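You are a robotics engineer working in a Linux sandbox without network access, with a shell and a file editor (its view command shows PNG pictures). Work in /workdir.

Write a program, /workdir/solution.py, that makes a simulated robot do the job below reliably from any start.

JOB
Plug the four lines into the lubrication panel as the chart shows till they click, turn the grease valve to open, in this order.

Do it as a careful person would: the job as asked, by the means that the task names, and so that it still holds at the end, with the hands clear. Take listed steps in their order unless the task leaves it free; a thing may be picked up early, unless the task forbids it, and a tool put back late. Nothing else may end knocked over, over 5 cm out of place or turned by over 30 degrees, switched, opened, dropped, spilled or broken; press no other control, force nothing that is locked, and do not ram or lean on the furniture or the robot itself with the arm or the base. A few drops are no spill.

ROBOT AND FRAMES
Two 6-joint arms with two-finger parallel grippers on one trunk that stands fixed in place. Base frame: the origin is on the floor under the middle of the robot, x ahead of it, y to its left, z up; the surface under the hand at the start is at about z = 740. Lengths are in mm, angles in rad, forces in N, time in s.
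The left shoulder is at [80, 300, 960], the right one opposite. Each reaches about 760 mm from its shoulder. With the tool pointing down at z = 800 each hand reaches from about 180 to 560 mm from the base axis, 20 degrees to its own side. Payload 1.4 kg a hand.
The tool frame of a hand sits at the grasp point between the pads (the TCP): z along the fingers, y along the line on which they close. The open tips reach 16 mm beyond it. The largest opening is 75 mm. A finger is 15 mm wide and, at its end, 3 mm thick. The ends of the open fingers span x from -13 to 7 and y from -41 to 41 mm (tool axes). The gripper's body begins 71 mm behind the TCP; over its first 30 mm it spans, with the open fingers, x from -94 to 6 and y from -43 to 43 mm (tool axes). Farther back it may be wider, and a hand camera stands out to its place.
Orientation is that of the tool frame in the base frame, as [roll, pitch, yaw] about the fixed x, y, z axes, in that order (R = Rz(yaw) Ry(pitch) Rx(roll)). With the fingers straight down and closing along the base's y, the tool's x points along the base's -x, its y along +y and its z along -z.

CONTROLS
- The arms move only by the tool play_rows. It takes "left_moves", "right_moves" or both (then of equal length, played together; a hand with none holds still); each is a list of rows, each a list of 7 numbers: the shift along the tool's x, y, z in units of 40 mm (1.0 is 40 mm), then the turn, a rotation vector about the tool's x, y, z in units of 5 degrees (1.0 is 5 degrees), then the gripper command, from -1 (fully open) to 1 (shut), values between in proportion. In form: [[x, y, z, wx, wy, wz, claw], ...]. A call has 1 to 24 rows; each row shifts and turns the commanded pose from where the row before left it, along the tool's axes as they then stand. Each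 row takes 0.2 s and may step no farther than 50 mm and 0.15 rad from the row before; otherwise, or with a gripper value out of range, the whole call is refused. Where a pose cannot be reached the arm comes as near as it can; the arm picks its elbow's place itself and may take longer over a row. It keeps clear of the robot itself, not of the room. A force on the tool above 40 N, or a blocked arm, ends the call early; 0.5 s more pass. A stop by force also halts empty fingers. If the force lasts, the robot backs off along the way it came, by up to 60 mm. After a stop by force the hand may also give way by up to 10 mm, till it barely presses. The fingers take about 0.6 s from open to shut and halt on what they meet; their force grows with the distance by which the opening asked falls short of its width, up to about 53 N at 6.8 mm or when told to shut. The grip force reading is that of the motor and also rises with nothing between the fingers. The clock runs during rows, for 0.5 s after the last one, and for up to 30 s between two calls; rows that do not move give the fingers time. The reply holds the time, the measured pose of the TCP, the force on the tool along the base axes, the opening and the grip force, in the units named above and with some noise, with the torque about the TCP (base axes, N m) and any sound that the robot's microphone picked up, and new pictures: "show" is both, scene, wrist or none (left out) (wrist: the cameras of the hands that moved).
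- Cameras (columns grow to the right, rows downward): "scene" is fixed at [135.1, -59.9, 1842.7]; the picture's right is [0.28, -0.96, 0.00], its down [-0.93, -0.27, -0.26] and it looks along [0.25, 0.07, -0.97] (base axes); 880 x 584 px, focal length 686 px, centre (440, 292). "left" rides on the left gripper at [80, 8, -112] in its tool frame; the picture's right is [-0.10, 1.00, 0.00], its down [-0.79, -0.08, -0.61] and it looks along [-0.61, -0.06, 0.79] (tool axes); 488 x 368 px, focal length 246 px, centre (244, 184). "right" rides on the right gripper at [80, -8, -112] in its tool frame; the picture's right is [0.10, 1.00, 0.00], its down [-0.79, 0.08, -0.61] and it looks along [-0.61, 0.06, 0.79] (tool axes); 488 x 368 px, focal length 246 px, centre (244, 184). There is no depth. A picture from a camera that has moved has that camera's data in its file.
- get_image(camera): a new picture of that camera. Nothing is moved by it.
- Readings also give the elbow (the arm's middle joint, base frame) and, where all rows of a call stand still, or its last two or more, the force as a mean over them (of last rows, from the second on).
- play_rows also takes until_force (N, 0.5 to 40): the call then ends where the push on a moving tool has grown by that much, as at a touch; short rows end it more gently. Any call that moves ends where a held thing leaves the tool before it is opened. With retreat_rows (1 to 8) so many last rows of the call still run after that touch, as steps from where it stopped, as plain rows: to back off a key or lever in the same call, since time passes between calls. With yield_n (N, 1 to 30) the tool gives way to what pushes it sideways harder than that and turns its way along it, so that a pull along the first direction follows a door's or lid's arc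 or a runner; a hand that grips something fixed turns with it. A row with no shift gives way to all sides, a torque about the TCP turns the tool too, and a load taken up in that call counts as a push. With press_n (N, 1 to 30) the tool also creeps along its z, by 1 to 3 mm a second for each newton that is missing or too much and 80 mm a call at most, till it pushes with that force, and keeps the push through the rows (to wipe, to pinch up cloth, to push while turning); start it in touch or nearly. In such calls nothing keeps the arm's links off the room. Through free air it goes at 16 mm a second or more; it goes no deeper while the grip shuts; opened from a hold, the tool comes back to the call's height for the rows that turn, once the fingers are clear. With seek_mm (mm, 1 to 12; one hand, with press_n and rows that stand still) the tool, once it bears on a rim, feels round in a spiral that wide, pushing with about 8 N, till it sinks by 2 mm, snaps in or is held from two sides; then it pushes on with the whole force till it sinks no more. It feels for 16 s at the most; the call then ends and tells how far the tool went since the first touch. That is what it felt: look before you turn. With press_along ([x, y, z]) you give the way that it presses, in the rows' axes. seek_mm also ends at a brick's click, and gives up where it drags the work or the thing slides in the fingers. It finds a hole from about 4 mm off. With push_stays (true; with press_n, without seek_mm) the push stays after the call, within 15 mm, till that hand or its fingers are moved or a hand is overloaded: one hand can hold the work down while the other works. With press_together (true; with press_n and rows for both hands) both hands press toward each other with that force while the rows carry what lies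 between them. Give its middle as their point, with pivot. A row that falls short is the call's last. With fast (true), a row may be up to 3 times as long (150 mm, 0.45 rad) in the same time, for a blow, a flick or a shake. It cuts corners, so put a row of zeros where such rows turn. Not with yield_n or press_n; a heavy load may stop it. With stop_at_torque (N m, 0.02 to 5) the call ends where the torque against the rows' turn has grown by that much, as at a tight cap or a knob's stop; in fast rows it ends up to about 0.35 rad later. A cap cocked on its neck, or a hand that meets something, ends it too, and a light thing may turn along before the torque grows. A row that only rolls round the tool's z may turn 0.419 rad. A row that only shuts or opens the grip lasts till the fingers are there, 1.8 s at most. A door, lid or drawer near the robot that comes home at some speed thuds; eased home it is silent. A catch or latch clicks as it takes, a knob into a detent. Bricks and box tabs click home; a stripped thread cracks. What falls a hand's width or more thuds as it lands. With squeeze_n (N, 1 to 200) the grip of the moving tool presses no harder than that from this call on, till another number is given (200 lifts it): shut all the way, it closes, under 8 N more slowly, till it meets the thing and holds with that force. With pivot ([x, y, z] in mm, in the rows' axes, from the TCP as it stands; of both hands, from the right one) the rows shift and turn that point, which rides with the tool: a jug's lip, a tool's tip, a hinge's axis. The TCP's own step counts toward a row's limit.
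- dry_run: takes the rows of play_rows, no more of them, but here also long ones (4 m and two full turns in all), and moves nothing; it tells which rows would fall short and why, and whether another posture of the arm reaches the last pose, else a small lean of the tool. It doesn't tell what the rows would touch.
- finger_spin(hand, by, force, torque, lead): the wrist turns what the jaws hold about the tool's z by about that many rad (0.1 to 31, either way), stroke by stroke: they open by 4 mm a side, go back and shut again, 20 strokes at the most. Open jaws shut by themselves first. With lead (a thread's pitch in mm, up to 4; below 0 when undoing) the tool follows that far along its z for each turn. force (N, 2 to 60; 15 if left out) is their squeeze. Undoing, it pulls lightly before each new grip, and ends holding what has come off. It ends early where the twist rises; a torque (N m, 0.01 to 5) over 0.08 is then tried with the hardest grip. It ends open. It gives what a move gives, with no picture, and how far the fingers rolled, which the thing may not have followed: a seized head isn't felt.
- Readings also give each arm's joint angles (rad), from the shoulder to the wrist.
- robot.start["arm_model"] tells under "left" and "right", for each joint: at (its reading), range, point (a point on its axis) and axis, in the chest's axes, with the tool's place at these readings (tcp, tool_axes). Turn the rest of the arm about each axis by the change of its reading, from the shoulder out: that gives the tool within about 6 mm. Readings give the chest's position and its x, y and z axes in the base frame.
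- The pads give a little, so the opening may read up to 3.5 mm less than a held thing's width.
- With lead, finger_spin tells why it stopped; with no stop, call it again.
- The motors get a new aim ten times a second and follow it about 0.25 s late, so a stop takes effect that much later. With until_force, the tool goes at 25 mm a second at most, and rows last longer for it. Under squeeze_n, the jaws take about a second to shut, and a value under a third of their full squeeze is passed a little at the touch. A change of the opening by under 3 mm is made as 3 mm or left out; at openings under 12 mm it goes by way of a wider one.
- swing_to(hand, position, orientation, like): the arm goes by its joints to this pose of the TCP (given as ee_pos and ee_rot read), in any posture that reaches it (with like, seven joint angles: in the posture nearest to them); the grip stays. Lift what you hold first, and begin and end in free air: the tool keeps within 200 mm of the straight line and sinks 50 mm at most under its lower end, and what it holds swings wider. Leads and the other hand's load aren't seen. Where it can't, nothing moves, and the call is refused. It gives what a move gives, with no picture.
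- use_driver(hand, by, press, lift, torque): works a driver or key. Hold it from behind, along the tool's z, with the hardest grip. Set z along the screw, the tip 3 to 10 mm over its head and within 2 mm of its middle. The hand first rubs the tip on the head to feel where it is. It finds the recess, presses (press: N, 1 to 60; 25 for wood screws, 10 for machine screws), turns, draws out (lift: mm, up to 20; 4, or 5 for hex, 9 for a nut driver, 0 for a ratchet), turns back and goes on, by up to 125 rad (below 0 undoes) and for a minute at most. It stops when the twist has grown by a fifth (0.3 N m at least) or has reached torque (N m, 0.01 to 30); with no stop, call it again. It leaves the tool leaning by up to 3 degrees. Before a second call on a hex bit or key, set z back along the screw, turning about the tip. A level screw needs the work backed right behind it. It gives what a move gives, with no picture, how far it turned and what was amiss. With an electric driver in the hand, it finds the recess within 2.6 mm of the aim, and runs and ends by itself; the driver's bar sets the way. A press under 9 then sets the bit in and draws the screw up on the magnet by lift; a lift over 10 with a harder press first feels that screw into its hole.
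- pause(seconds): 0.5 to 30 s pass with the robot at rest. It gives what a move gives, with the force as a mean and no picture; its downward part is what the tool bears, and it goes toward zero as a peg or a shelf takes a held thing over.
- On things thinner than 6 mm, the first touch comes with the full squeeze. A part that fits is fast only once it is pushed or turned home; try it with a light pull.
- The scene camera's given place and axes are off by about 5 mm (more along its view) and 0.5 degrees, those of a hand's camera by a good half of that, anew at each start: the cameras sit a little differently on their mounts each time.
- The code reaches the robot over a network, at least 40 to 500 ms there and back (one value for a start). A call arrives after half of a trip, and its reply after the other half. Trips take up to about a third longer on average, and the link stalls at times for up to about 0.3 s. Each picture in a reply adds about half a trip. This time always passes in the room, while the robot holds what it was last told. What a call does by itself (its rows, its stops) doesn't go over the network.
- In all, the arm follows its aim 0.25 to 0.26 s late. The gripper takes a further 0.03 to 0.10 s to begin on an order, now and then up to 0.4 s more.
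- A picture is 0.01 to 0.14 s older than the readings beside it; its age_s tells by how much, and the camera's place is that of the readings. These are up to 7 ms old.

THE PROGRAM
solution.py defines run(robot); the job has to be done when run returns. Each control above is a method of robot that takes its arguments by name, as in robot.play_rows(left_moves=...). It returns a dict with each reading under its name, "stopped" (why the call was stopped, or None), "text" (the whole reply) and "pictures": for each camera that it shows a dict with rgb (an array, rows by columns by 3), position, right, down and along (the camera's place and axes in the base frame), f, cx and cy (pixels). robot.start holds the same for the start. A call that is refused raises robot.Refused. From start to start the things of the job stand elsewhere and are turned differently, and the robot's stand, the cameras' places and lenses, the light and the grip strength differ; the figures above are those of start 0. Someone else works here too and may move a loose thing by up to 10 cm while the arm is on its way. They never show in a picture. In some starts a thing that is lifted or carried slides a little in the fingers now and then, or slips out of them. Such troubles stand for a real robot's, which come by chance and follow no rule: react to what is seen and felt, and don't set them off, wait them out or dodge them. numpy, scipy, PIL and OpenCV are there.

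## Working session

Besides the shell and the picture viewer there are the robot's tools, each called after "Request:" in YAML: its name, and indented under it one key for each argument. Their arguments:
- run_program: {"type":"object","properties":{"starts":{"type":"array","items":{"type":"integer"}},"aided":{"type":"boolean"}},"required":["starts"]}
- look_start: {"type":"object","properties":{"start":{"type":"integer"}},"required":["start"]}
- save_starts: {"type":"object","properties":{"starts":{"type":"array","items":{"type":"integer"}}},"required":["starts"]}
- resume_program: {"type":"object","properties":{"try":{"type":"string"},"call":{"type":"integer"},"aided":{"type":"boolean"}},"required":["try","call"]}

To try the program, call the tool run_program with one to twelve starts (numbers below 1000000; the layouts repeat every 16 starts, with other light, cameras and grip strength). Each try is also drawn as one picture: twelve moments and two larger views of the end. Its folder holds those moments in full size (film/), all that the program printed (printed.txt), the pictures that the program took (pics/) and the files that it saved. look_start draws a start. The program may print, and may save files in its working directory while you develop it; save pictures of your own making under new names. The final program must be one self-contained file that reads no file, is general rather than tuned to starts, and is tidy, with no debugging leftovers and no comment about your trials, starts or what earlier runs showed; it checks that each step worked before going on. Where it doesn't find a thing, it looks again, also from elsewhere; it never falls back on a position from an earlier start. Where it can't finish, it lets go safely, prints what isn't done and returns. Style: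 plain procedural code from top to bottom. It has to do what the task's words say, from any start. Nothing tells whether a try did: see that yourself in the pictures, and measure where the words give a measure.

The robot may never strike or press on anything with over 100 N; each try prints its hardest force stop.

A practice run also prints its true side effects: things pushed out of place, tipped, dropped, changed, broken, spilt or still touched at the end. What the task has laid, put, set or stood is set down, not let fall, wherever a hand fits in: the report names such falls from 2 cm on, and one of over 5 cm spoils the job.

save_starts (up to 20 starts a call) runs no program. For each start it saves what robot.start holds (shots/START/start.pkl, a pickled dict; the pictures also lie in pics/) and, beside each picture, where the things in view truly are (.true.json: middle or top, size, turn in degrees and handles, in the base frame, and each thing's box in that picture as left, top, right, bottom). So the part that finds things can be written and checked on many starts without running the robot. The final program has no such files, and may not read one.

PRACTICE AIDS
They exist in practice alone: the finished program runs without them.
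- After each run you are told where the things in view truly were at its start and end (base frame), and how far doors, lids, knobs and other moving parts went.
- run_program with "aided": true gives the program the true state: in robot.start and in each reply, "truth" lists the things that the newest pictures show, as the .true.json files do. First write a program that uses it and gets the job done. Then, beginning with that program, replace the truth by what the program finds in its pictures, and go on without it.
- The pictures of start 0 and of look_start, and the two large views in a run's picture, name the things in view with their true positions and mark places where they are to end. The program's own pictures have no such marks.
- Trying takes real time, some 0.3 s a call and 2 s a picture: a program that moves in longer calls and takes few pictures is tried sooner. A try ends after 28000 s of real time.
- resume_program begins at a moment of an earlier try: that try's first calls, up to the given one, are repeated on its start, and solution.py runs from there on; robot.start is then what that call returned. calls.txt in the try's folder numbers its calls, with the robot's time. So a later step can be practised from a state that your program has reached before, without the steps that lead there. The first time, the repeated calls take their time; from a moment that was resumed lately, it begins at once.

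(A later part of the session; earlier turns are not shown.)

View /workdir/v/m0.png

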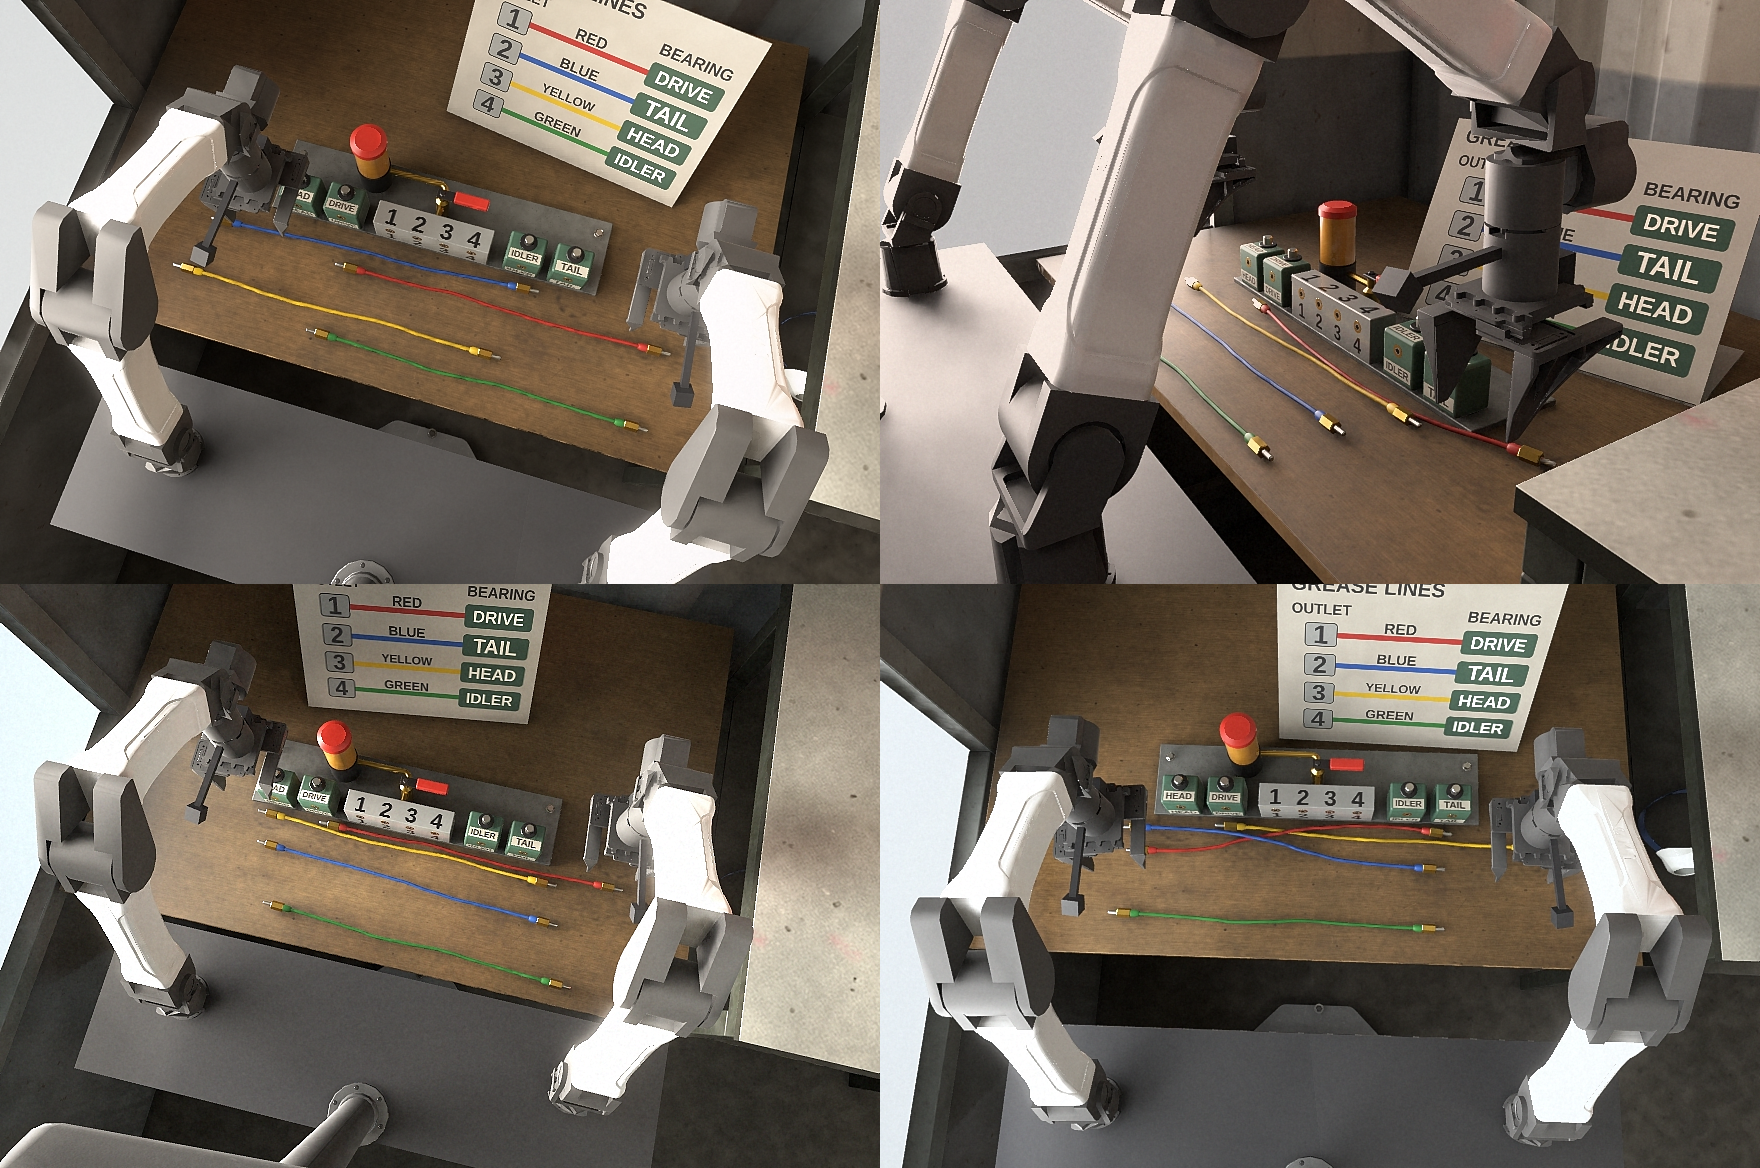

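View /workdir/v/m1.png

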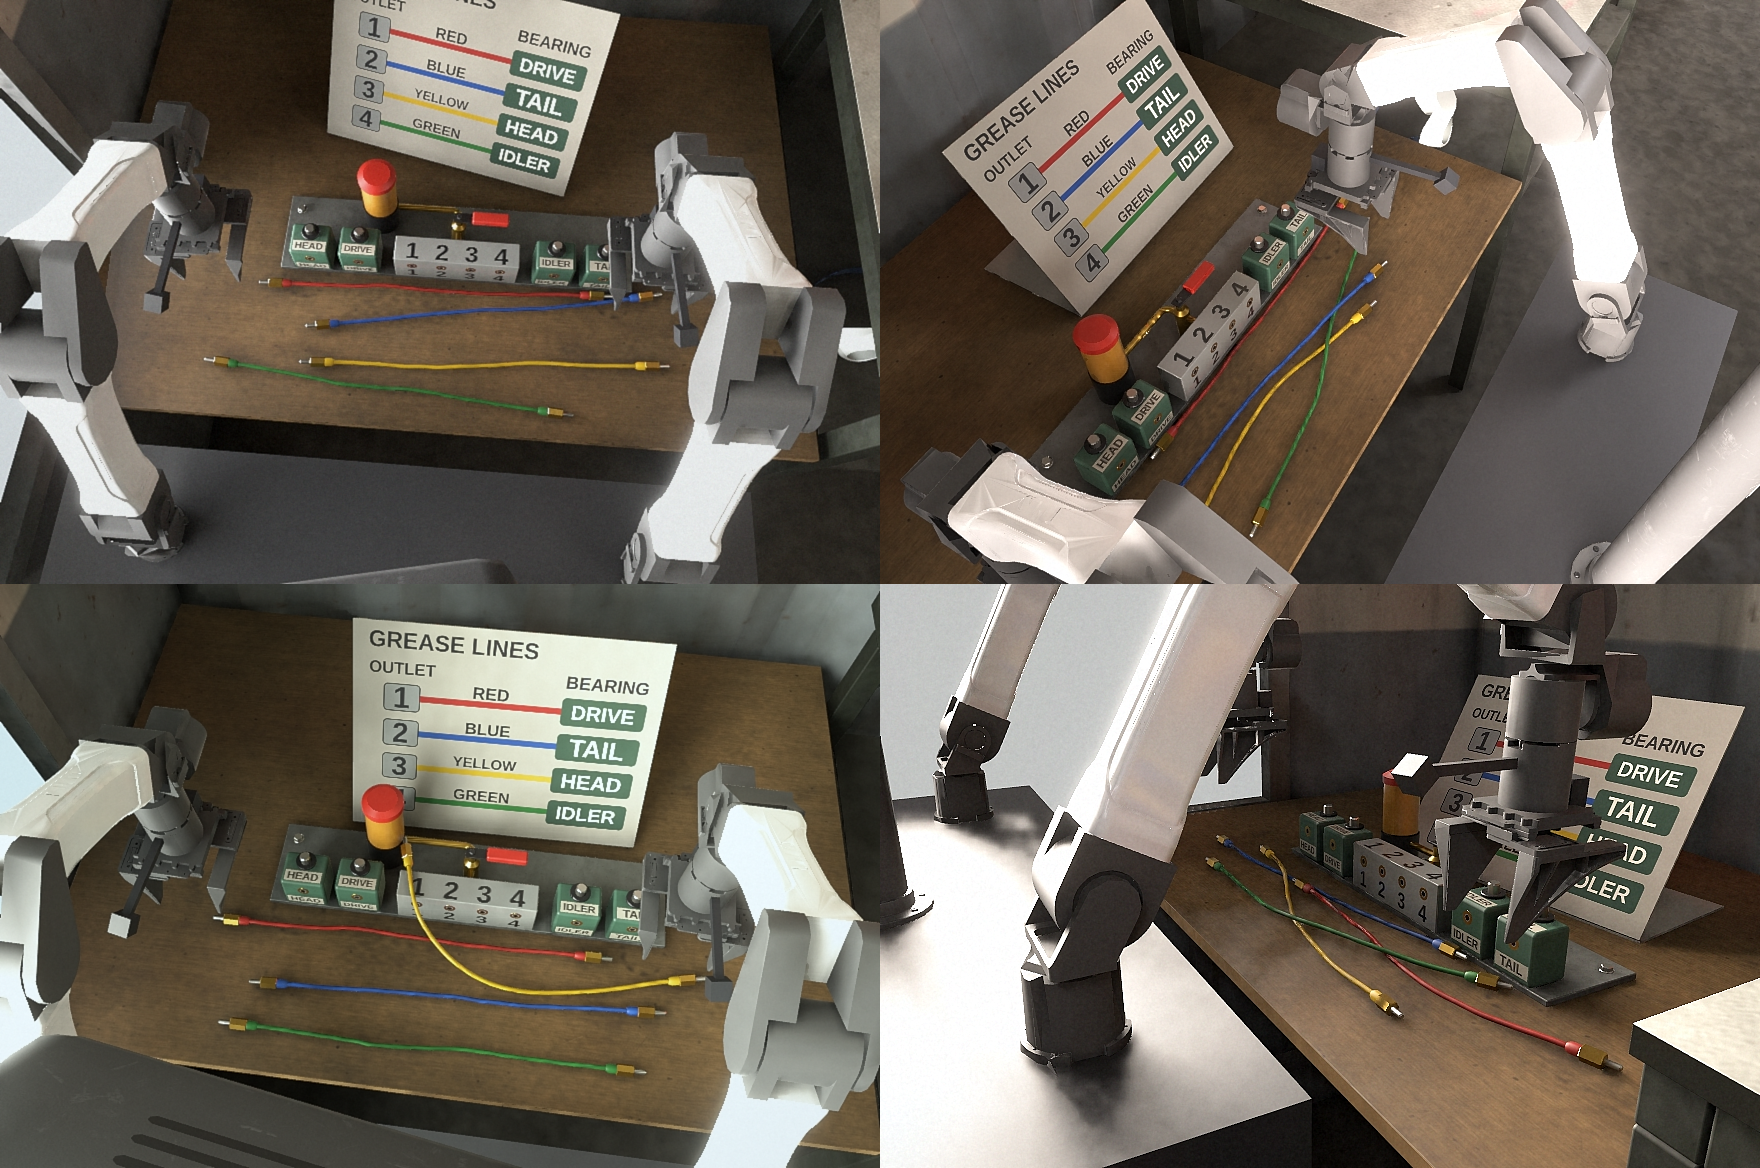

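View /workdir/v/m2.png

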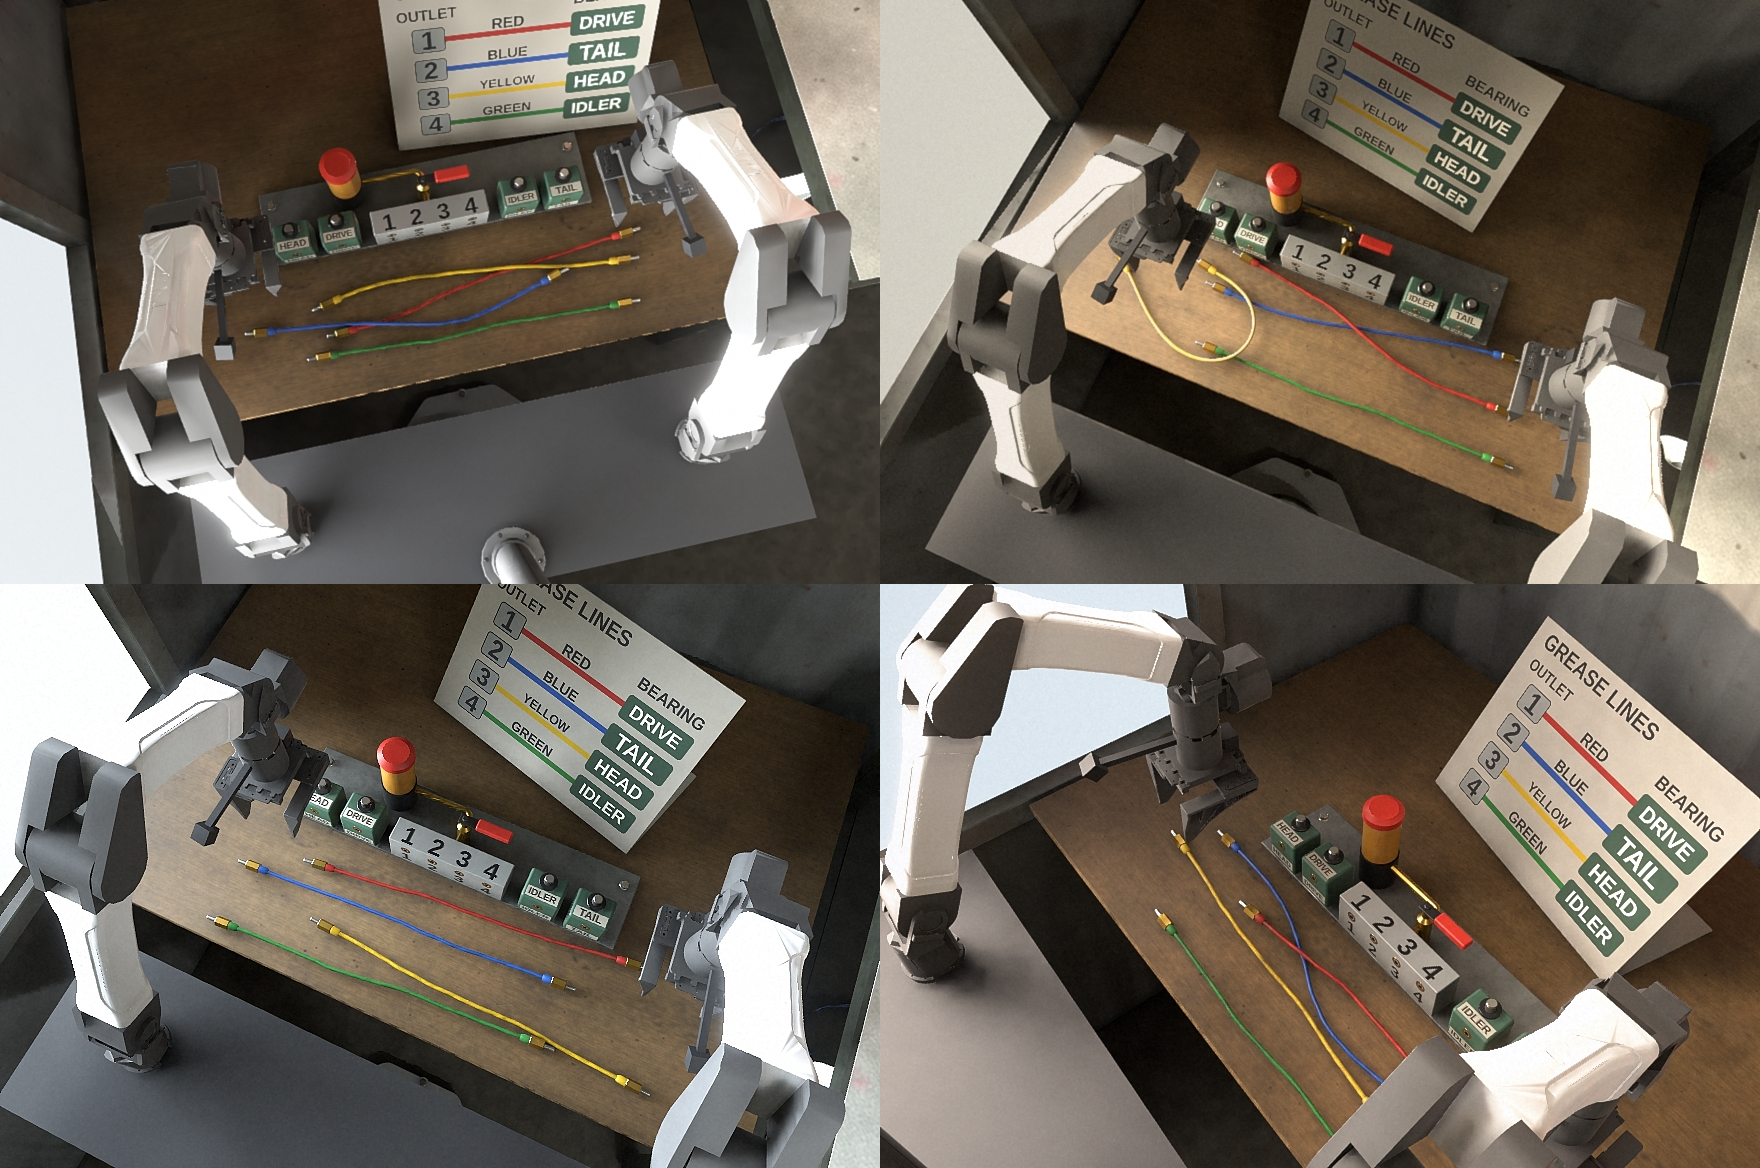

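View /workdir/v/m3.png

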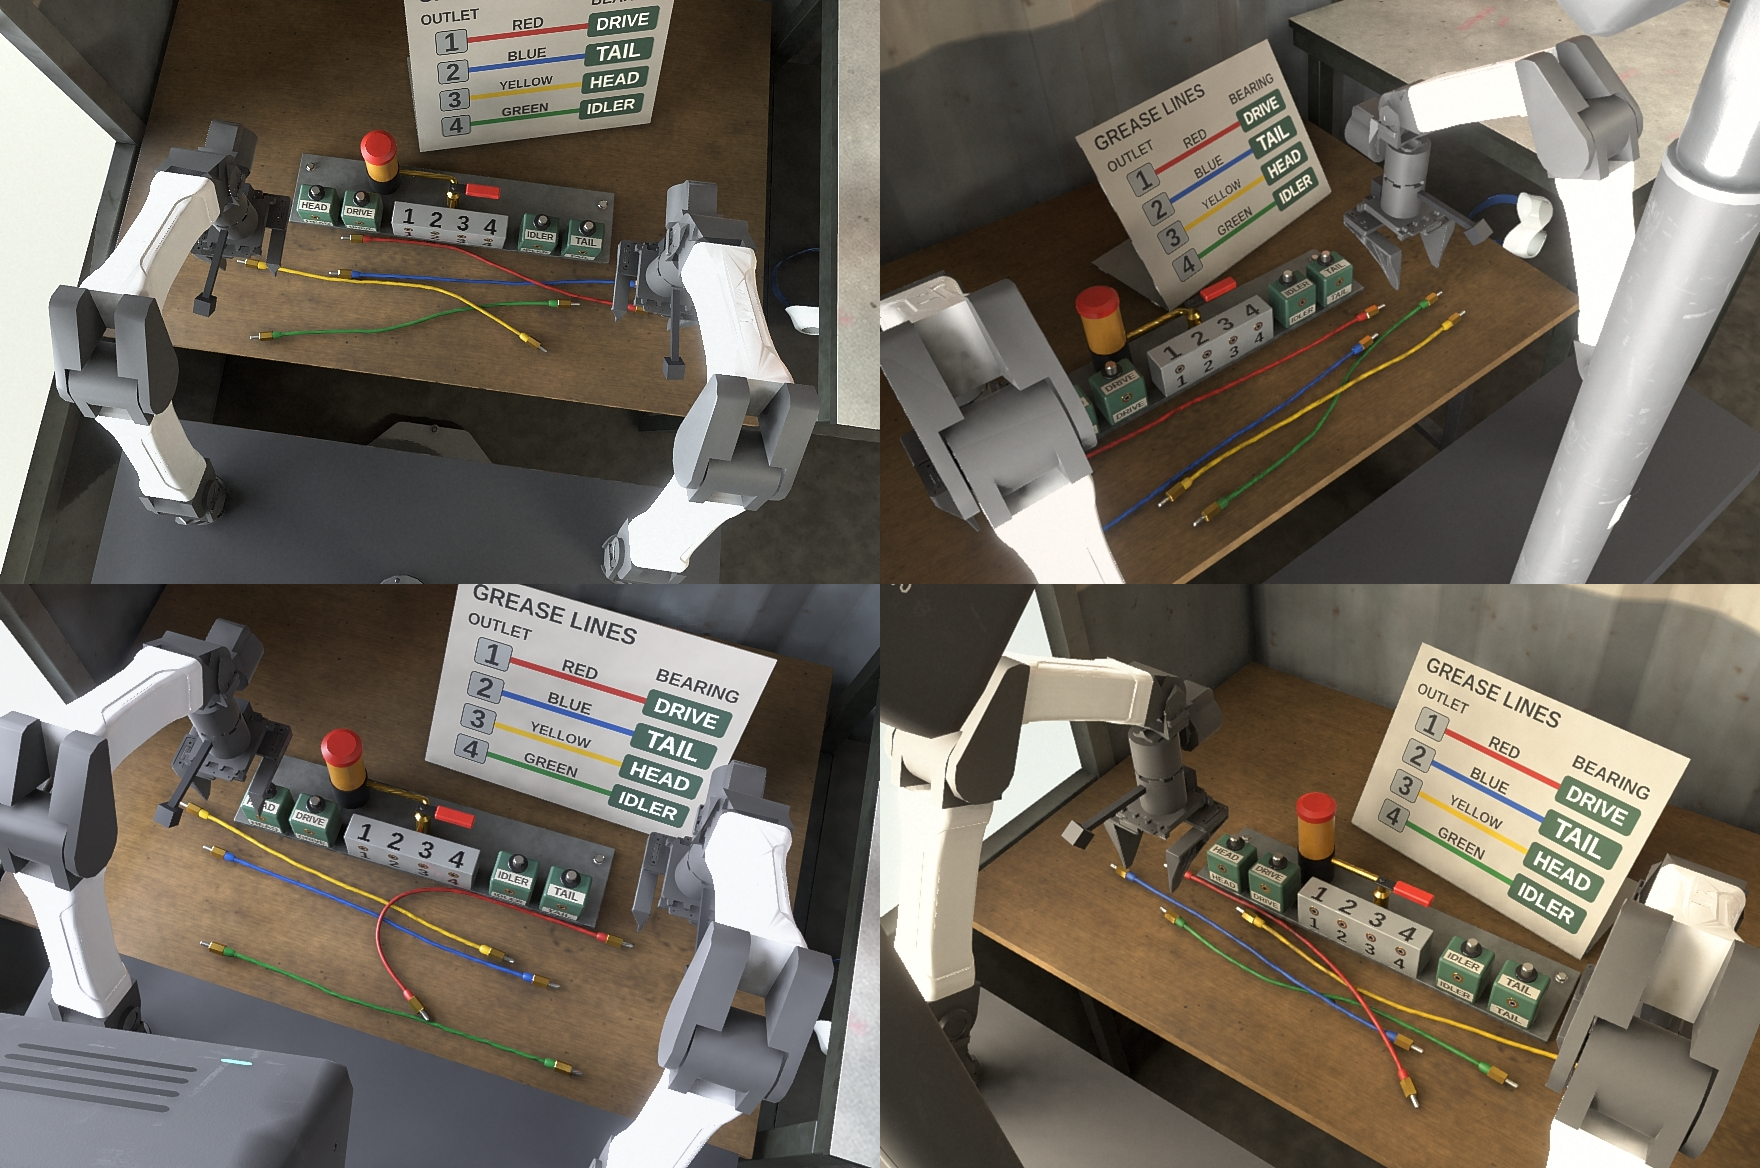

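```bash
cd /workdir; python3 -c "
import json,pickle,numpy as np
for s in range(16):
    d=pickle.load(open(f'shots/{s}/start.pkl','rb'))
    T={}
    for c in ['scene','left','right']:
        for t in json.load(open(f'shots/{s}/pics/000_{c}.true.json'))['things']:
            T[(t['name'],tuple(t['centre']))]=t
    p=d['pictures']['scene']
    print('==',s,'cam',p['position'].round(),p['f'],'wf',d['pictures']['left']['f'],d['pictures']['right']['f'],'L',d['left_ee_pos'],'R',d['right_ee_pos'],d['chest position'])
    o=''
    for k,t in sorted(T.items()):
        if 'plug' in k[0]: o+=f\"{k[0][0]}{tuple(int(x) for x in k[1])}y{int(t['yaw'])}t{t['tilt']} \"
    print('  ',o)
    for k,t in T.items():
        if 'valve' in k[0]: print('   valve',t['centre'],t['pivot'],t['handles'],t['now'],end='')
        if 'chart' in k[0]: print('   chart',t['centre'],t['yaw'],end='')
    print()
"
python3 -c "
from PIL import Image
a=Image.open('shots/0/pics/000_left.png').resize((976,736),Image.LANCZOS)
b=Image.open('shots/15/pics/000_scene.png').crop((300,190,788,558)).resize((976,736),Image.LANCZOS)
W=Image.new('RGB',(1952,736));W.paste(a,(0,0));W.paste(b,(976,0));W.save('v/a.png')
"
```

```text
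== 0 cam [ 135.  -60. 1843.] 685.8 wf 246.4 246.4 L [396.5, 300.8, 888.0] R [399.3, -299.5, 887.2] [0.1, 0.1, 960.0]
   b(424, 404, 747)y92t90 b(449, -104, 747)y92t90 g(282, -319, 747)y90t90 g(286, 189, 747)y91t90 r(404, 179, 747)y92t90 r(408, -329, 747)y82t90 y(328, -72, 747)y88t90 y(329, 436, 747)y96t90 
   valve [540.0, 17.0, 826.0] [540.0, 60.0, 822.0] [[540.0, 10.0, 826.0]] 0.0   chart [785.0, -117.0, 873.0] -99.0
== 1 cam [ -12. -702. 1200.] 802.3 wf 246.4 246.4 L [396.8, 301.9, 883.0] R [393.3, -300.4, 883.3] [-0.1, 0.1, 960.1]
   b(392, 433, 747)y90t90 b(404, -74, 747)y90t90 g(316, -74, 747)y91t90 r(501, 263, 747)y176t90 r(540, -237, 747)y17t90 y(455, 403, 747)y94t90 y(481, -105, 747)y94t90 
   valve [590.0, 67.0, 826.0] [590.0, 110.0, 822.0] [[590.0, 60.0, 826.0]] 0.0
== 2 cam [ 124.  -78. 1818.] 613.4 wf 246.4 246.4 L [397.4, 302.2, 882.8] R [397.4, -302.7, 882.4] [0.1, 0.1, 960.0]
   b(317, -227, 747)y86t90 b(345, 280, 747)y86t90 g(216, -269, 747)y88t90 g(239, 238, 747)y89t90 r(404, -328, 747)y81t90 r(406, 180, 747)y91t90 y(386, -212, 747)y87t90 y(402, 296, 747)y95t90 
   valve [490.0, 17.0, 826.0] [490.0, 60.0, 822.0] [[490.0, 10.0, 826.0]] 0.0   chart [750.0, 94.0, 873.0] -82.0
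== 3 cam [ 1.810e+02 -1.000e+00  1.835e+03] 656.2 wf 246.4 246.4 L [397.6, 302.7, 882.8] R [399.6, -301.9, 882.3] [-0.0, 0.1, 959.9]
   b(440, -185, 747)y114t90 b(496, 318, 747)y83t90 g(337, -183, 747)y90t90 g(346, 325, 747)y90t90 r(455, 305, 747)y137t90 r(504, -197, 747)y50t90 y(482, -351, 747)y89t90 y(503, 157, 747)y91t90 
   valve [590.0, -33.0, 826.0] [590.0, 10.0, 822.0] [[590.0, -40.0, 826.0]] 0.0   chart [759.0, -131.0, 873.0] -91.0
== 4 cam [  50.  -42. 1775.] 694.9 wf 246.4 246.4 L [397.7, 299.4, 883.4] R [398.3, -302.1, 882.6] [-0.2, 0.0, 959.9]
   b(379, 160, 747)y100t90 b(465, -341, 747)y109t90 g(269, -202, 747)y86t90 g(309, 304, 747)y87t90 r(443, 243, 747)y94t90 r(460, -264, 747)y11t90 y(319, 160, 747)y100t90 y(351, -347, 747)y92t90 
   valve [540.0, -83.0, 826.0] [540.0, -40.0, 822.0] [[540.0, -90.0, 826.0]] 0.0
== 5 cam [  90.  383. 1720.] 802.3 wf 246.4 246.4 L [398.2, 299.8, 882.8] R [397.3, -299.3, 882.9] [0.0, 0.0, 959.9]
   b(403, -332, 747)y-101t88 b(463, 171, 747)y92t90 g(345, 93, 747)y63t90 g(461, -400, 747)y44t90 r(511, 70, 747)y83t90 r(520, -438, 747)y83t90 y(383, -256, 747)y76t91 y(389, 243, 747)y111t90 
   valve [590.0, -133.0, 826.0] [590.0, -90.0, 822.0] [[590.0, -140.0, 826.0]] 0.0   chart [844.0, -244.0, 873.0] -89.0
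== 6 cam [  -2.  -63. 1772.] 802.3 wf 246.4 246.4 L [392.4, 298.8, 888.4] R [397.1, -301.9, 882.5] [0.0, -0.1, 960.2]
   b(348, 213, 747)y91t90 b(372, -294, 747)y92t90 g(287, 240, 747)y92t90 g(290, -268, 747)y91t90 r(434, 286, 747)y95t90 r(442, -222, 747)y83t90 y(425, -349, 747)y12t90 y(540, 51, 808)y106t82 
   valve [540.0, -83.0, 826.0] [540.0, -40.0, 822.0] [[540.0, -90.0, 826.0]] 0.0   chart [718.0, -62.0, 873.0] -89.0
== 7 cam [ -19. -784. 1147.] 802.3 wf 246.4 246.4 L [397.8, 300.0, 883.1] R [397.9, -299.3, 882.2] [-0.1, -0.0, 959.9]
   b(442, 375, 747)y85t90 b(509, -128, 747)y97t90 g(385, 278, 747)y76t90 g(498, -208, 747)y-85t90 r(459, 137, 747)y51t90 r(485, -363, 747)y118t90 y(376, -198, 747)y126t90 y(479, 294, 747)y-97t88 
   valve [590.0, -33.0, 826.0] [590.0, 10.0, 822.0] [[590.0, -40.0, 826.0]] 0.0
== 8 cam [ 168.   56. 1864.] 676.7 wf 246.4 246.4 L [397.1, 300.5, 883.0] R [397.8, -299.7, 882.5] [-0.0, -0.1, 960.0]
   b(357, -176, 747)y173t90 b(364, 323, 747)y-94t90 g(288, -279, 747)y91t90 g(303, 228, 747)y89t90 r(336, 191, 747)y92t90 r(404, -312, 747)y90t90 y(360, -297, 747)y177t90 y(388, 207, 747)y117t90 
   valve [540.0, -33.0, 826.0] [540.0, 10.0, 822.0] [[540.0, -40.0, 826.0]] 0.0   chart [708.0, -181.0, 873.0] -95.0
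== 9 cam [ 212.  -41. 1830.] 646.0 wf 246.4 246.4 L [398.2, 301.9, 881.5] R [398.3, -302.4, 882.6] [-0.1, -0.1, 959.9]
   b(443, 241, 747)y76t90 b(515, -260, 747)y74t90 g(342, 212, 747)y81t90 g(346, -296, 747)y90t90 r(426, -278, 747)y127t90 r(511, 220, 747)y99t90 y(426, 420, 747)y-39t91 y(472, 282, 747)y-12t89 
   valve [590.0, 17.0, 826.0] [590.0, 60.0, 822.0] [[590.0, 10.0, 826.0]] 0.0
== 10 cam [ 111.  -95. 1799.] 709.4 wf 246.4 246.4 L [397.7, 301.1, 882.6] R [393.8, -299.6, 882.6] [-0.0, -0.0, 960.0]
   b(360, 344, 747)y92t90 b(388, -164, 747)y92t90 g(260, 340, 747)y95t90 g(293, -167, 747)y95t90 r(406, 250, 747)y98t90 r(462, -255, 747)y88t90 y(294, -313, 747)y86t90 y(321, 194, 747)y93t90 
   valve [540.0, 17.0, 826.0] [540.0, 60.0, 822.0] [[540.0, 10.0, 826.0]] 0.0
== 11 cam [ 101. -377. 1667.] 802.3 wf 246.4 246.4 L [397.9, 300.4, 883.1] R [399.1, -302.1, 881.9] [0.1, -0.1, 960.0]
   b(426, -171, 747)y149t90 b(484, 322, 747)y130t90 g(324, -255, 747)y90t90 g(330, 253, 747)y91t90 r(435, 193, 747)y-84t89 r(451, -313, 747)y63t90 y(381, -141, 747)y85t90 y(425, 365, 747)y92t90 
   valve [590.0, -33.0, 826.0] [590.0, 10.0, 822.0] [[590.0, -40.0, 826.0]] 0.0
== 12 cam [ 181.  -23. 1855.] 662.5 wf 246.4 246.4 L [398.2, 299.5, 883.1] R [398.0, -299.4, 882.6] [-0.1, -0.1, 960.0]
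   b(440, 177, 747)y96t90 b(491, -328, 747)y64t90 g(316, 290, 747)y122t90 g(439, -200, 747)y35t90 r(447, -332, 747)y13t90 r(505, 168, 747)y145t90 y(365, -155, 747)y-117t89 y(436, 338, 747)y108t90 
   valve [590.0, -33.0, 826.0] [590.0, 10.0, 822.0] [[590.0, -40.0, 826.0]] 0.0
== 13 cam [-165.  347. 1612.] 778.2 wf 246.4 246.4 L [397.1, 300.9, 883.2] R [395.6, -299.6, 882.7] [0.0, -0.0, 960.2]
   b(387, 268, 747)y94t90 b(425, -238, 747)y90t90 g(328, 107, 747)y56t90 g(431, -385, 747)y55t90 r(470, -291, 747)y78t90 r(502, 216, 747)y88t90 y(376, -380, 747)y92t90 y(380, 127, 747)y116t90 
   valve [590.0, -83.0, 826.0] [590.0, -40.0, 822.0] [[590.0, -90.0, 826.0]] 0.0   chart [813.0, -226.0, 873.0] -77.0
== 14 cam [  16. -119. 1833.] 802.3 wf 246.4 246.4 L [396.8, 297.8, 882.7] R [393.1, -300.5, 883.3] [0.1, 0.0, 960.2]
   b(321, -167, 747)y83t90 b(365, 339, 747)y84t90 g(216, -226, 747)y91t90 g(228, 282, 747)y101t90 r(237, -13, 747)y147t91 r(410, -251, 747)y179t90 y(340, -98, 747)y74t90 y(419, 404, 747)y80t90 
   valve [490.0, 17.0, 826.0] [490.0, 60.0, 822.0] [[490.0, 10.0, 826.0]] 0.0   chart [693.0, -117.0, 873.0] -93.0
== 15 cam [-108. -274. 1621.] 802.3 wf 246.4 246.4 L [397.2, 300.5, 883.0] R [397.9, -300.3, 882.7] [-0.1, 0.1, 960.0]
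   b(424, -67, 747)y118t90 b(467, 438, 747)y118t90 g(436, 316, 747)y52t90 g(443, -186, 747)y52t90 r(369, -102, 747)y-42t87 r(513, 368, 747)y-178t90 y(495, 221, 747)y85t90 y(512, -281, 747)y103t90 
   valve [590.0, 17.0, 826.0] [590.0, 60.0, 822.0] [[590.0, 10.0, 826.0]] 0.0
```

View /workdir/v/a.png

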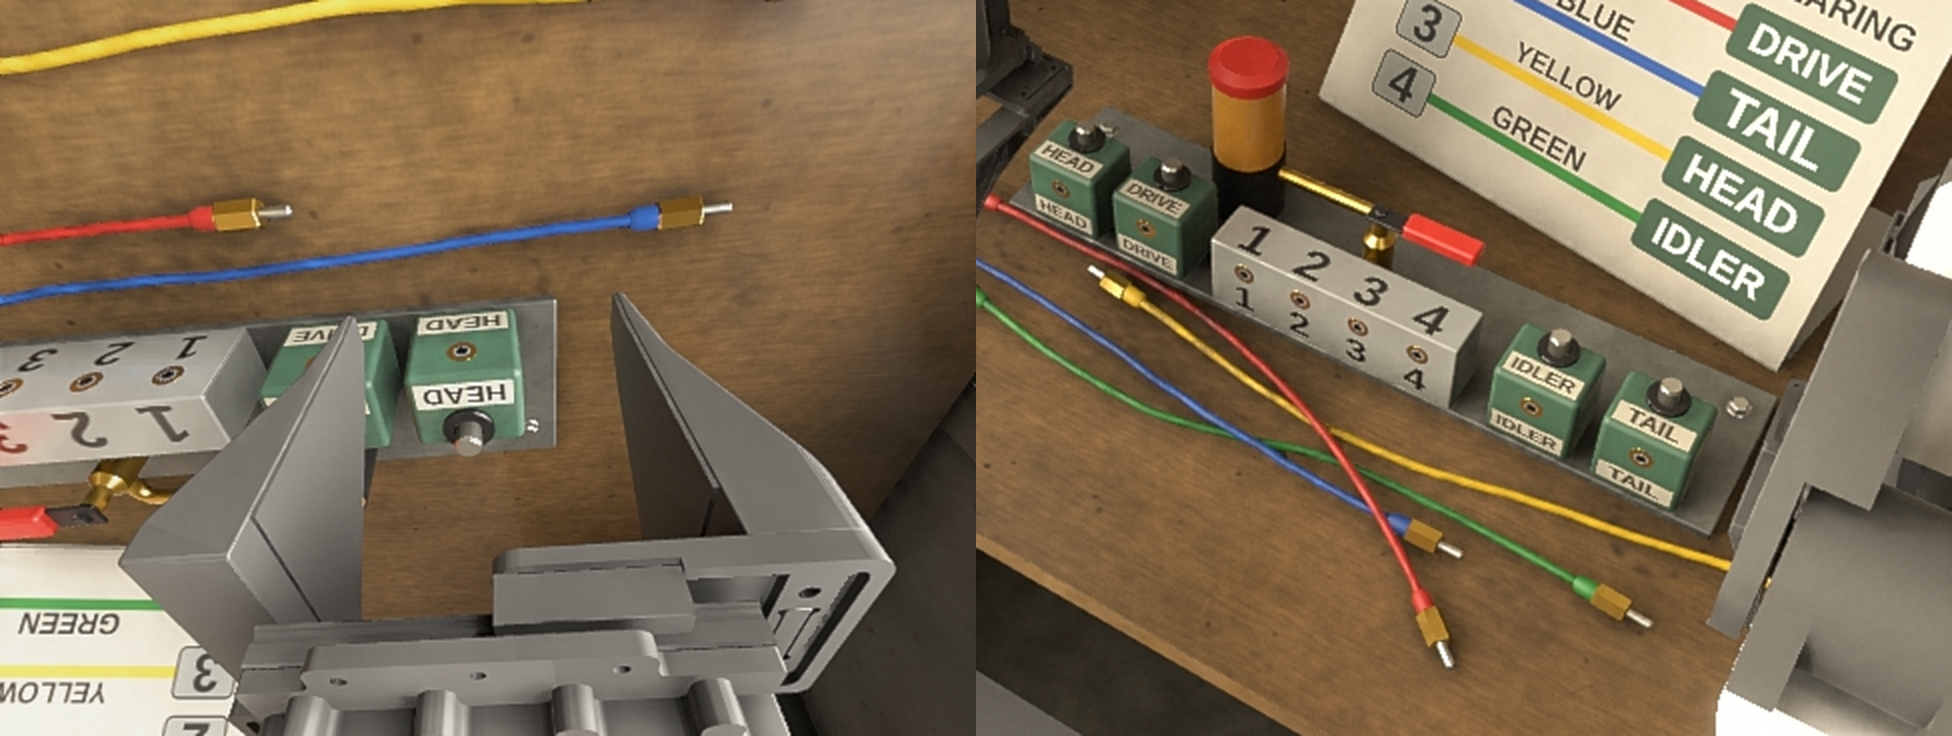

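```bash
cd /workdir; mkdir -p dev; cat > dev/base.py <<'EOF'
import numpy as np, pickle, cv2
from scipy.spatial.transform import Rotation as Rot
LOG=[]
def rz(a): return Rot.from_euler('z',a,degrees=True).as_matrix()
def ry(a): return Rot.from_euler('y',a,degrees=True).as_matrix()
def rx(a): return Rot.from_euler('x',a,degrees=True).as_matrix()
def ori(head,tilt,roll=0): return rz(head)@rx(roll)@ry(-tilt)@np.diag([-1.,1,-1])
def pose(r,h): return np.array(r[h+'_ee_pos'],float), Rot.from_euler('xyz',r[h+'_ee_rot']).as_matrix()
def rows_to(p0,R0,p1,R1,g,step=40,ang=0.12,n=None):
    rv=Rot.from_matrix(R0.T@R1).as_rotvec()
    if n is None: n=max(1,int(np.ceil(max(np.linalg.norm(p1-p0)/step,np.linalg.norm(rv)/ang))))
    out=[]
    for i in range(n):
        R=R0@Rot.from_rotvec(rv*i/n).as_matrix()
        out.append([*map(float,R.T@(p1-p0)/n/40),*map(float,np.degrees(rv)/n/5),float(g)])
    return out
def keep(tag,r):
    LOG.append((tag,r)); return r
def dump():
    pickle.dump(LOG,open('log.pkl','wb'))
EOF
cat > dev/e1.py <<'EOF'
def run(robot):
    r=robot.start
    cmd={h:list(pose(r,h)) for h in ('left','right')}
    def go(h,p,R,g=-1,show='wrist',tag=''):
        rows=rows_to(*cmd[h],np.array(p,float),R,g)
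        while rows:
            r=robot.play_rows(**{h+'_moves':rows[:24]},show='none'); rows=rows[24:]
        cmd[h]=[np.array(p,float),R]
        q,Q=pose(r,h)
        print(tag,h,'t',r['t'],'err',(q-p).round(1),np.degrees(Rot.from_matrix(Q@R.T).as_rotvec()).round(1),r[h+'_ft_force'],r['stopped'],r[h+'_joint angles'])
        if show!='none':
            r2=robot.get_image(camera=h); keep(tag,(r,r2))
        return r
    for i in range(3):
        r=robot.play_rows(left_moves=[[0,0,0,0,0,0,-1]],show='none'); print(r['t'],r['left_ee_pos'])
    print(r['text'])
    r=robot.get_image(camera='left'); print(r.keys()); print(r['text'])
    go('left',[400,300,900],ori(0,30),tag='a')
    go('left',[400,200,860],ori(0,30),tag='b')
    go('left',[420,160,830],ori(0,30),tag='c')
    go('left',[420,80,830],ori(0,30),tag='d')
    go('left',[430,80,800],ori(0,30),g=0.55,tag='e')
    go('left',[430,220,800],ori(0,30),g=0.55,tag='f')
    go('left',[400,60,850],ori(0,45),g=-1,tag='g')
    go('left',[400,60,950],ori(0,20),g=-1,tag='h')
    go('left',[400,300,900],ori(0,0),g=-1,tag='i')
    go('right',[400,-300,900],ori(0,30),tag='ra')
    go('right',[420,-100,830],ori(0,30),tag='rb')
    go('right',[420,0,830],ori(0,30),tag='rc')
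    go('right',[430,-120,800],ori(0,30),g=0.55,tag='rd')
    go('right',[400,-60,950],ori(0,20),g=-1,tag='re')
    go('right',[400,-20,900],ori(90,40),g=-1,tag='rf')
    go('left',[400,110,900],ori(0,0),g=0.55,tag='j')
    keep('side',(None,robot.get_image(camera='right')))
    go('left',[400,130,900],ori(90,0),g=0.55,tag='k')
    keep('side2',(None,robot.get_image(camera='right')))
    keep('scene',(None,robot.get_image(camera='scene')))
    dump()
EOF
cat dev/base.py dev/e1.py > solution.py
```

```text
(no output)
```

Request:
run_program:
  starts: [0]
  aided: true

```text
start 0: the program ran to its end; ended at 35 s after 41 calls; force stops 0; side effects: none; picture: runs/002_start0/film.png
truly, at the start (base frame, mm): red grease line middle [407.0, -75.0, 744.0]; red line plug middle [404.0, 179.0, 747.0], turned 92.0 degrees; red line plug middle [408.0, -329.0, 747.0], turned 82.0 degrees; yellow grease line middle [328.0, 182.0, 744.0]; yellow line plug middle [329.0, 436.0, 747.0], turned 96.0 degrees; yellow line plug middle [328.0, -72.0, 747.0], turned 88.0 degrees; blue grease line middle [437.0, 150.0, 744.0]; blue line plug middle [424.0, 404.0, 747.0], turned 92.0 degrees; blue line plug middle [449.0, -104.0, 747.0], turned 92.0 degrees; green grease line middle [283.0, -65.0, 744.0]; green line plug middle [286.0, 189.0, 747.0], turned 91.0 degrees; green line plug middle [282.0, -319.0, 747.0], turned 90.0 degrees; grease valve middle [540.0, 17.0, 826.0], turned to 0.0 degrees (shut 0.0, open 90.0); safety goggles middle [500.0, -630.0, 672.0], turned -60.0 degrees; grease line chart middle [785.0, -117.0, 873.0], turned -99.0 degrees
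truly, at the end (base frame, mm): red grease line middle [407.0, -75.0, 744.0]; red line plug middle [404.0, 179.0, 747.0], turned 92.0 degrees; red line plug middle [408.0, -329.0, 747.0], turned 82.0 degrees; yellow grease line middle [328.0, 182.0, 744.0]; yellow line plug middle [329.0, 436.0, 747.0], turned 96.0 degrees; yellow line plug middle [328.0, -72.0, 747.0], turned 88.0 degrees; blue grease line middle [437.0, 150.0, 744.0]; blue line plug middle [424.0, 404.0, 747.0], turned 92.0 degrees; green grease line middle [283.0, -65.0, 744.0]; green line plug middle [286.0, 189.0, 747.0], turned 91.0 degrees; grease valve middle [540.0, 17.0, 826.0], turned to 0.0 degrees (shut 0.0, open 90.0); grease line chart middle [785.0, -117.0, 873.0], turned -99.0 degrees
truly, parts that move: grease valve turns from 0 (shut) to 90 (open) degrees: 0 at the start, 0 to 0 on the way, 0 at the end
[0.09, -0.09, -0.23]
right_moment: [0.0, -0.01, 0.0]
right_gripper_width: 74.9
right_grasp_force: 0.1
right_joint angles: [0.003, 0.473, 0.0, 1.607, 1.061, 1.574, -0.003]
right_elbow: [200.0, -299.0, 1195.0]
left joints allow a turn about the tool's z of: [2.094, -2.094]
chest position: [0.1, 0.1, 960.0]
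chest axes: [[1.0, 0.0, 0.0], [0.0, 1.0, 0.0], [0.0, 0.0, 1.0]]
dict_keys(['stopped', 'text', 'taken', 'truth', 'pictures'])
taken
a left t 4.6 err [1.  0.4 0.7] [0.1 0.1 0. ] [5.9, 0.7, 2.0] None [0.0, 0.019, 0.0, 2.171, 0.431, 1.573, 0.0]
b left t 6.0 err [-1.8  0.5 -0.1] [-0.   0.4 -0.2] [-2.2, 1.1, 0.8] None [0.326, 0.148, 0.0, 2.203, 0.297, 1.73, 0.283]
c left t 7.1 err [-2.7  1.7  0.3] [0.1 0.4 0.1] [-5.4, 4.5, 1.7] None [0.417, 0.325, 0.0, 2.114, 0.225, 1.775, 0.367]
d left t 8.3 err [-0.5 -0.1  1.1] [-0.2 -0.  -0.2] [-3.4, 3.5, -1.6] None [0.609, 0.459, 0.0, 1.906, 0.333, 1.859, 0.543]
e left t 9.7 err [-1.3 -0.5  0.8] [-0.   0.2 -0.1] [-1.4, 0.9, 0.0] None [0.597, 0.552, 0.0, 1.902, 0.244, 1.854, 0.531]
f left t 11.3 err [-0.2  0.2 -1.6] [0.2 0.4 0.1] [4.0, -2.1, -0.7] None [0.243, 0.382, 0.0, 2.196, 0.059, 1.693, 0.213]
g left t 13.0 err [-0.8 -0.3  0.9] [-0.3  0.2 -0.4] [-4.2, 6.3, 0.6] None [0.756, 0.318, 0.0, 2.135, 0.058, 2.07, 0.586]
h left t 14.7 err [-1.7  0.5  0.4] [-0.   0.  -0.2] [-7.2, 4.6, -3.0] None [0.639, 0.424, 0.0, 1.417, 1.014, 1.775, 0.606]
i left t 16.8 err [-0.7  1.7  0.3] [-0.  -0.   0.2] [-0.6, -0.3, -0.6] None [-0.005, 0.459, 0.0, 1.574, 1.107, 1.571, -0.002]
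ra right t 18.6 err [1.3 0.1 0.5] [0.  0.2 0.1] [3.8, 0.0, 2.2] None [0.0, 0.021, 0.0, 2.168, 0.433, 1.569, -0.002]
rb right t 20.5 err [-2.3 -1.4 -0.4] [-0.2  0.6  0.3] [-5.4, -4.1, 1.0] None [0.564, 0.424, 0.0, 1.963, 0.309, 1.836, 0.497]
rc right t 21.9 err [-1.8 -1.2  1. ] [0.1 0.3 0.4] [-5.5, -6.8, -0.7] None [0.759, 0.634, 0.0, 1.616, 0.496, 1.916, 0.684]
rd right t 23.4 err [ 0.  -0.2 -1.4] [-0.4  0.2 -0.2] [4.2, 3.9, -1.9] None [0.508, 0.496, 0.0, 2.009, 0.178, 1.822, 0.45]
re right t 25.1 err [ 0.6 -2.1  2.4] [ 0.  -0.4  0.2] [-3.8, -4.0, -2.1] None [0.634, 0.422, 0.0, 1.412, 1.014, 1.777, 0.599]
rf right t 28.7 err [-1.7 -0.7  0.8] [ 0.   0.1 -0.2] [-1.0, 0.3, -0.2] None [0.546, 0.414, 0.0, 1.709, 0.606, 0.99, -0.894]
j left t 30.4 err [-1.2  0.7 -0.2] [-0.4 -0.1 -0.3] [-6.0, 2.5, -1.7] None [0.457, 0.63, 0.0, 1.312, 1.194, 1.566, 0.452]
k left t 34.3 err [-0.4 -0.3 -1.3] [ 0.1  0.3 -0.2] [7.4, -3.7, 0.8] None [0.356, 0.389, 0.0, 1.684, 1.073, 1.571, 1.922]
```

```bash
cd /workdir; ls runs/002_start0 runs/002_start0/pics | head -60; head -30 runs/002_start0/printed.txt; python3 -c "
import pickle,numpy as np,cv2
L=pickle.load(open('runs/002_start0/log.pkl','rb'))
ims=[]
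for t,(r,r2) in L:
    for c,p in r2['pictures'].items():
        if c!='scene':
            im=p['rgb'][:,:,::-1].copy(); cv2.putText(im,t,(5,20),0,0.7,(255,255,255),2); ims.append(im)
while len(ims)%4: ims.append(ims[0]*0)
cv2.imwrite('v/a.png',np.vstack([np.hstack(ims[i:i+4]) for i in range(0,len(ims),4)]))
"
```

```text
runs/002_start0:
calls.txt
film
film.png
log.pkl
pics
printed.txt
solution.py

runs/002_start0/pics:
000_left.json
000_left.png
000_right.json
000_right.png
000_scene.json
000_scene.png
004_left.json
004_left.png
006_left.json
006_left.png
009_left.json
009_left.png
011_left.json
011_left.png
013_left.json
013_left.png
015_left.json
015_left.png
018_left.json
018_left.png
020_left.json
020_left.png
022_left.json
022_left.png
025_left.json
025_left.png
027_right.json
027_right.png
029_right.json
029_right.png
032_right.json
032_right.png
034_right.json
034_right.png
036_right.json
036_right.png
039_right.json
039_right.png
041_left.json
041_left.png
042_right.json
042_right.png
045_left.json
045_left.png
046_right.json
046_right.png
047_scene.json
047_scene.png
1.3 [396.5, 301.0, 888.0]
2.1 [396.5, 301.0, 888.0]
2.9 [396.5, 301.0, 888.0]
t: 2.9
left_ee_pos: [396.5, 301.0, 888.0]
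left_ee_rot: [-3.138, -0.008, -3.14]
left_ft_force: [0.1, -0.5, -0.9]
left_mean force: [0.03, -0.1, 0.04]
left_moment: [0.02, -0.02, -0.01]
left_gripper_width: 74.9
left_grasp_force: 0.1
left_joint angles: [-0.005, 0.469, 0.0, 1.611, 1.07, 1.567, -0.003]
left_elbow: [200.1, 301.1, 1195.2]
right_ee_pos: [399.3, -299.4, 887.2]
right_ee_rot: [-3.138, 0.0, -3.135]
right_ft_force: [0.0, 0.7, -0.6]
right_mean force: [0.09, -0.09, -0.23]
right_moment: [0.0, -0.01, 0.0]
right_gripper_width: 74.9
right_grasp_force: 0.1
right_joint angles: [0.003, 0.473, 0.0, 1.607, 1.061, 1.574, -0.003]
right_elbow: [200.0, -299.0, 1195.0]
left joints allow a turn about the tool's z of: [2.094, -2.094]
chest position: [0.1, 0.1, 960.0]
chest axes: [[1.0, 0.0, 0.0], [0.0, 1.0, 0.0], [0.0, 0.0, 1.0]]
dict_keys(['stopped', 'text', 'taken', 'truth', 'pictures'])
taken
a left t 4.6 err [1.  0.4 0.7] [0.1 0.1 0. ] [5.9, 0.7, 2.0] None [0.0, 0.019, 0.0, 2.171, 0.431, 1.573, 0.0]
b left t 6.0 err [-1.8  0.5 -0.1] [-0.   0.4 -0.2] [-2.2, 1.1, 0.8] None [0.326, 0.148, 0.0, 2.203, 0.297, 1.73, 0.283]
c left t 7.1 err [-2.7  1.7  0.3] [0.1 0.4 0.1] [-5.4, 4.5, 1.7] None [0.417, 0.325, 0.0, 2.114, 0.225, 1.775, 0.367]
```

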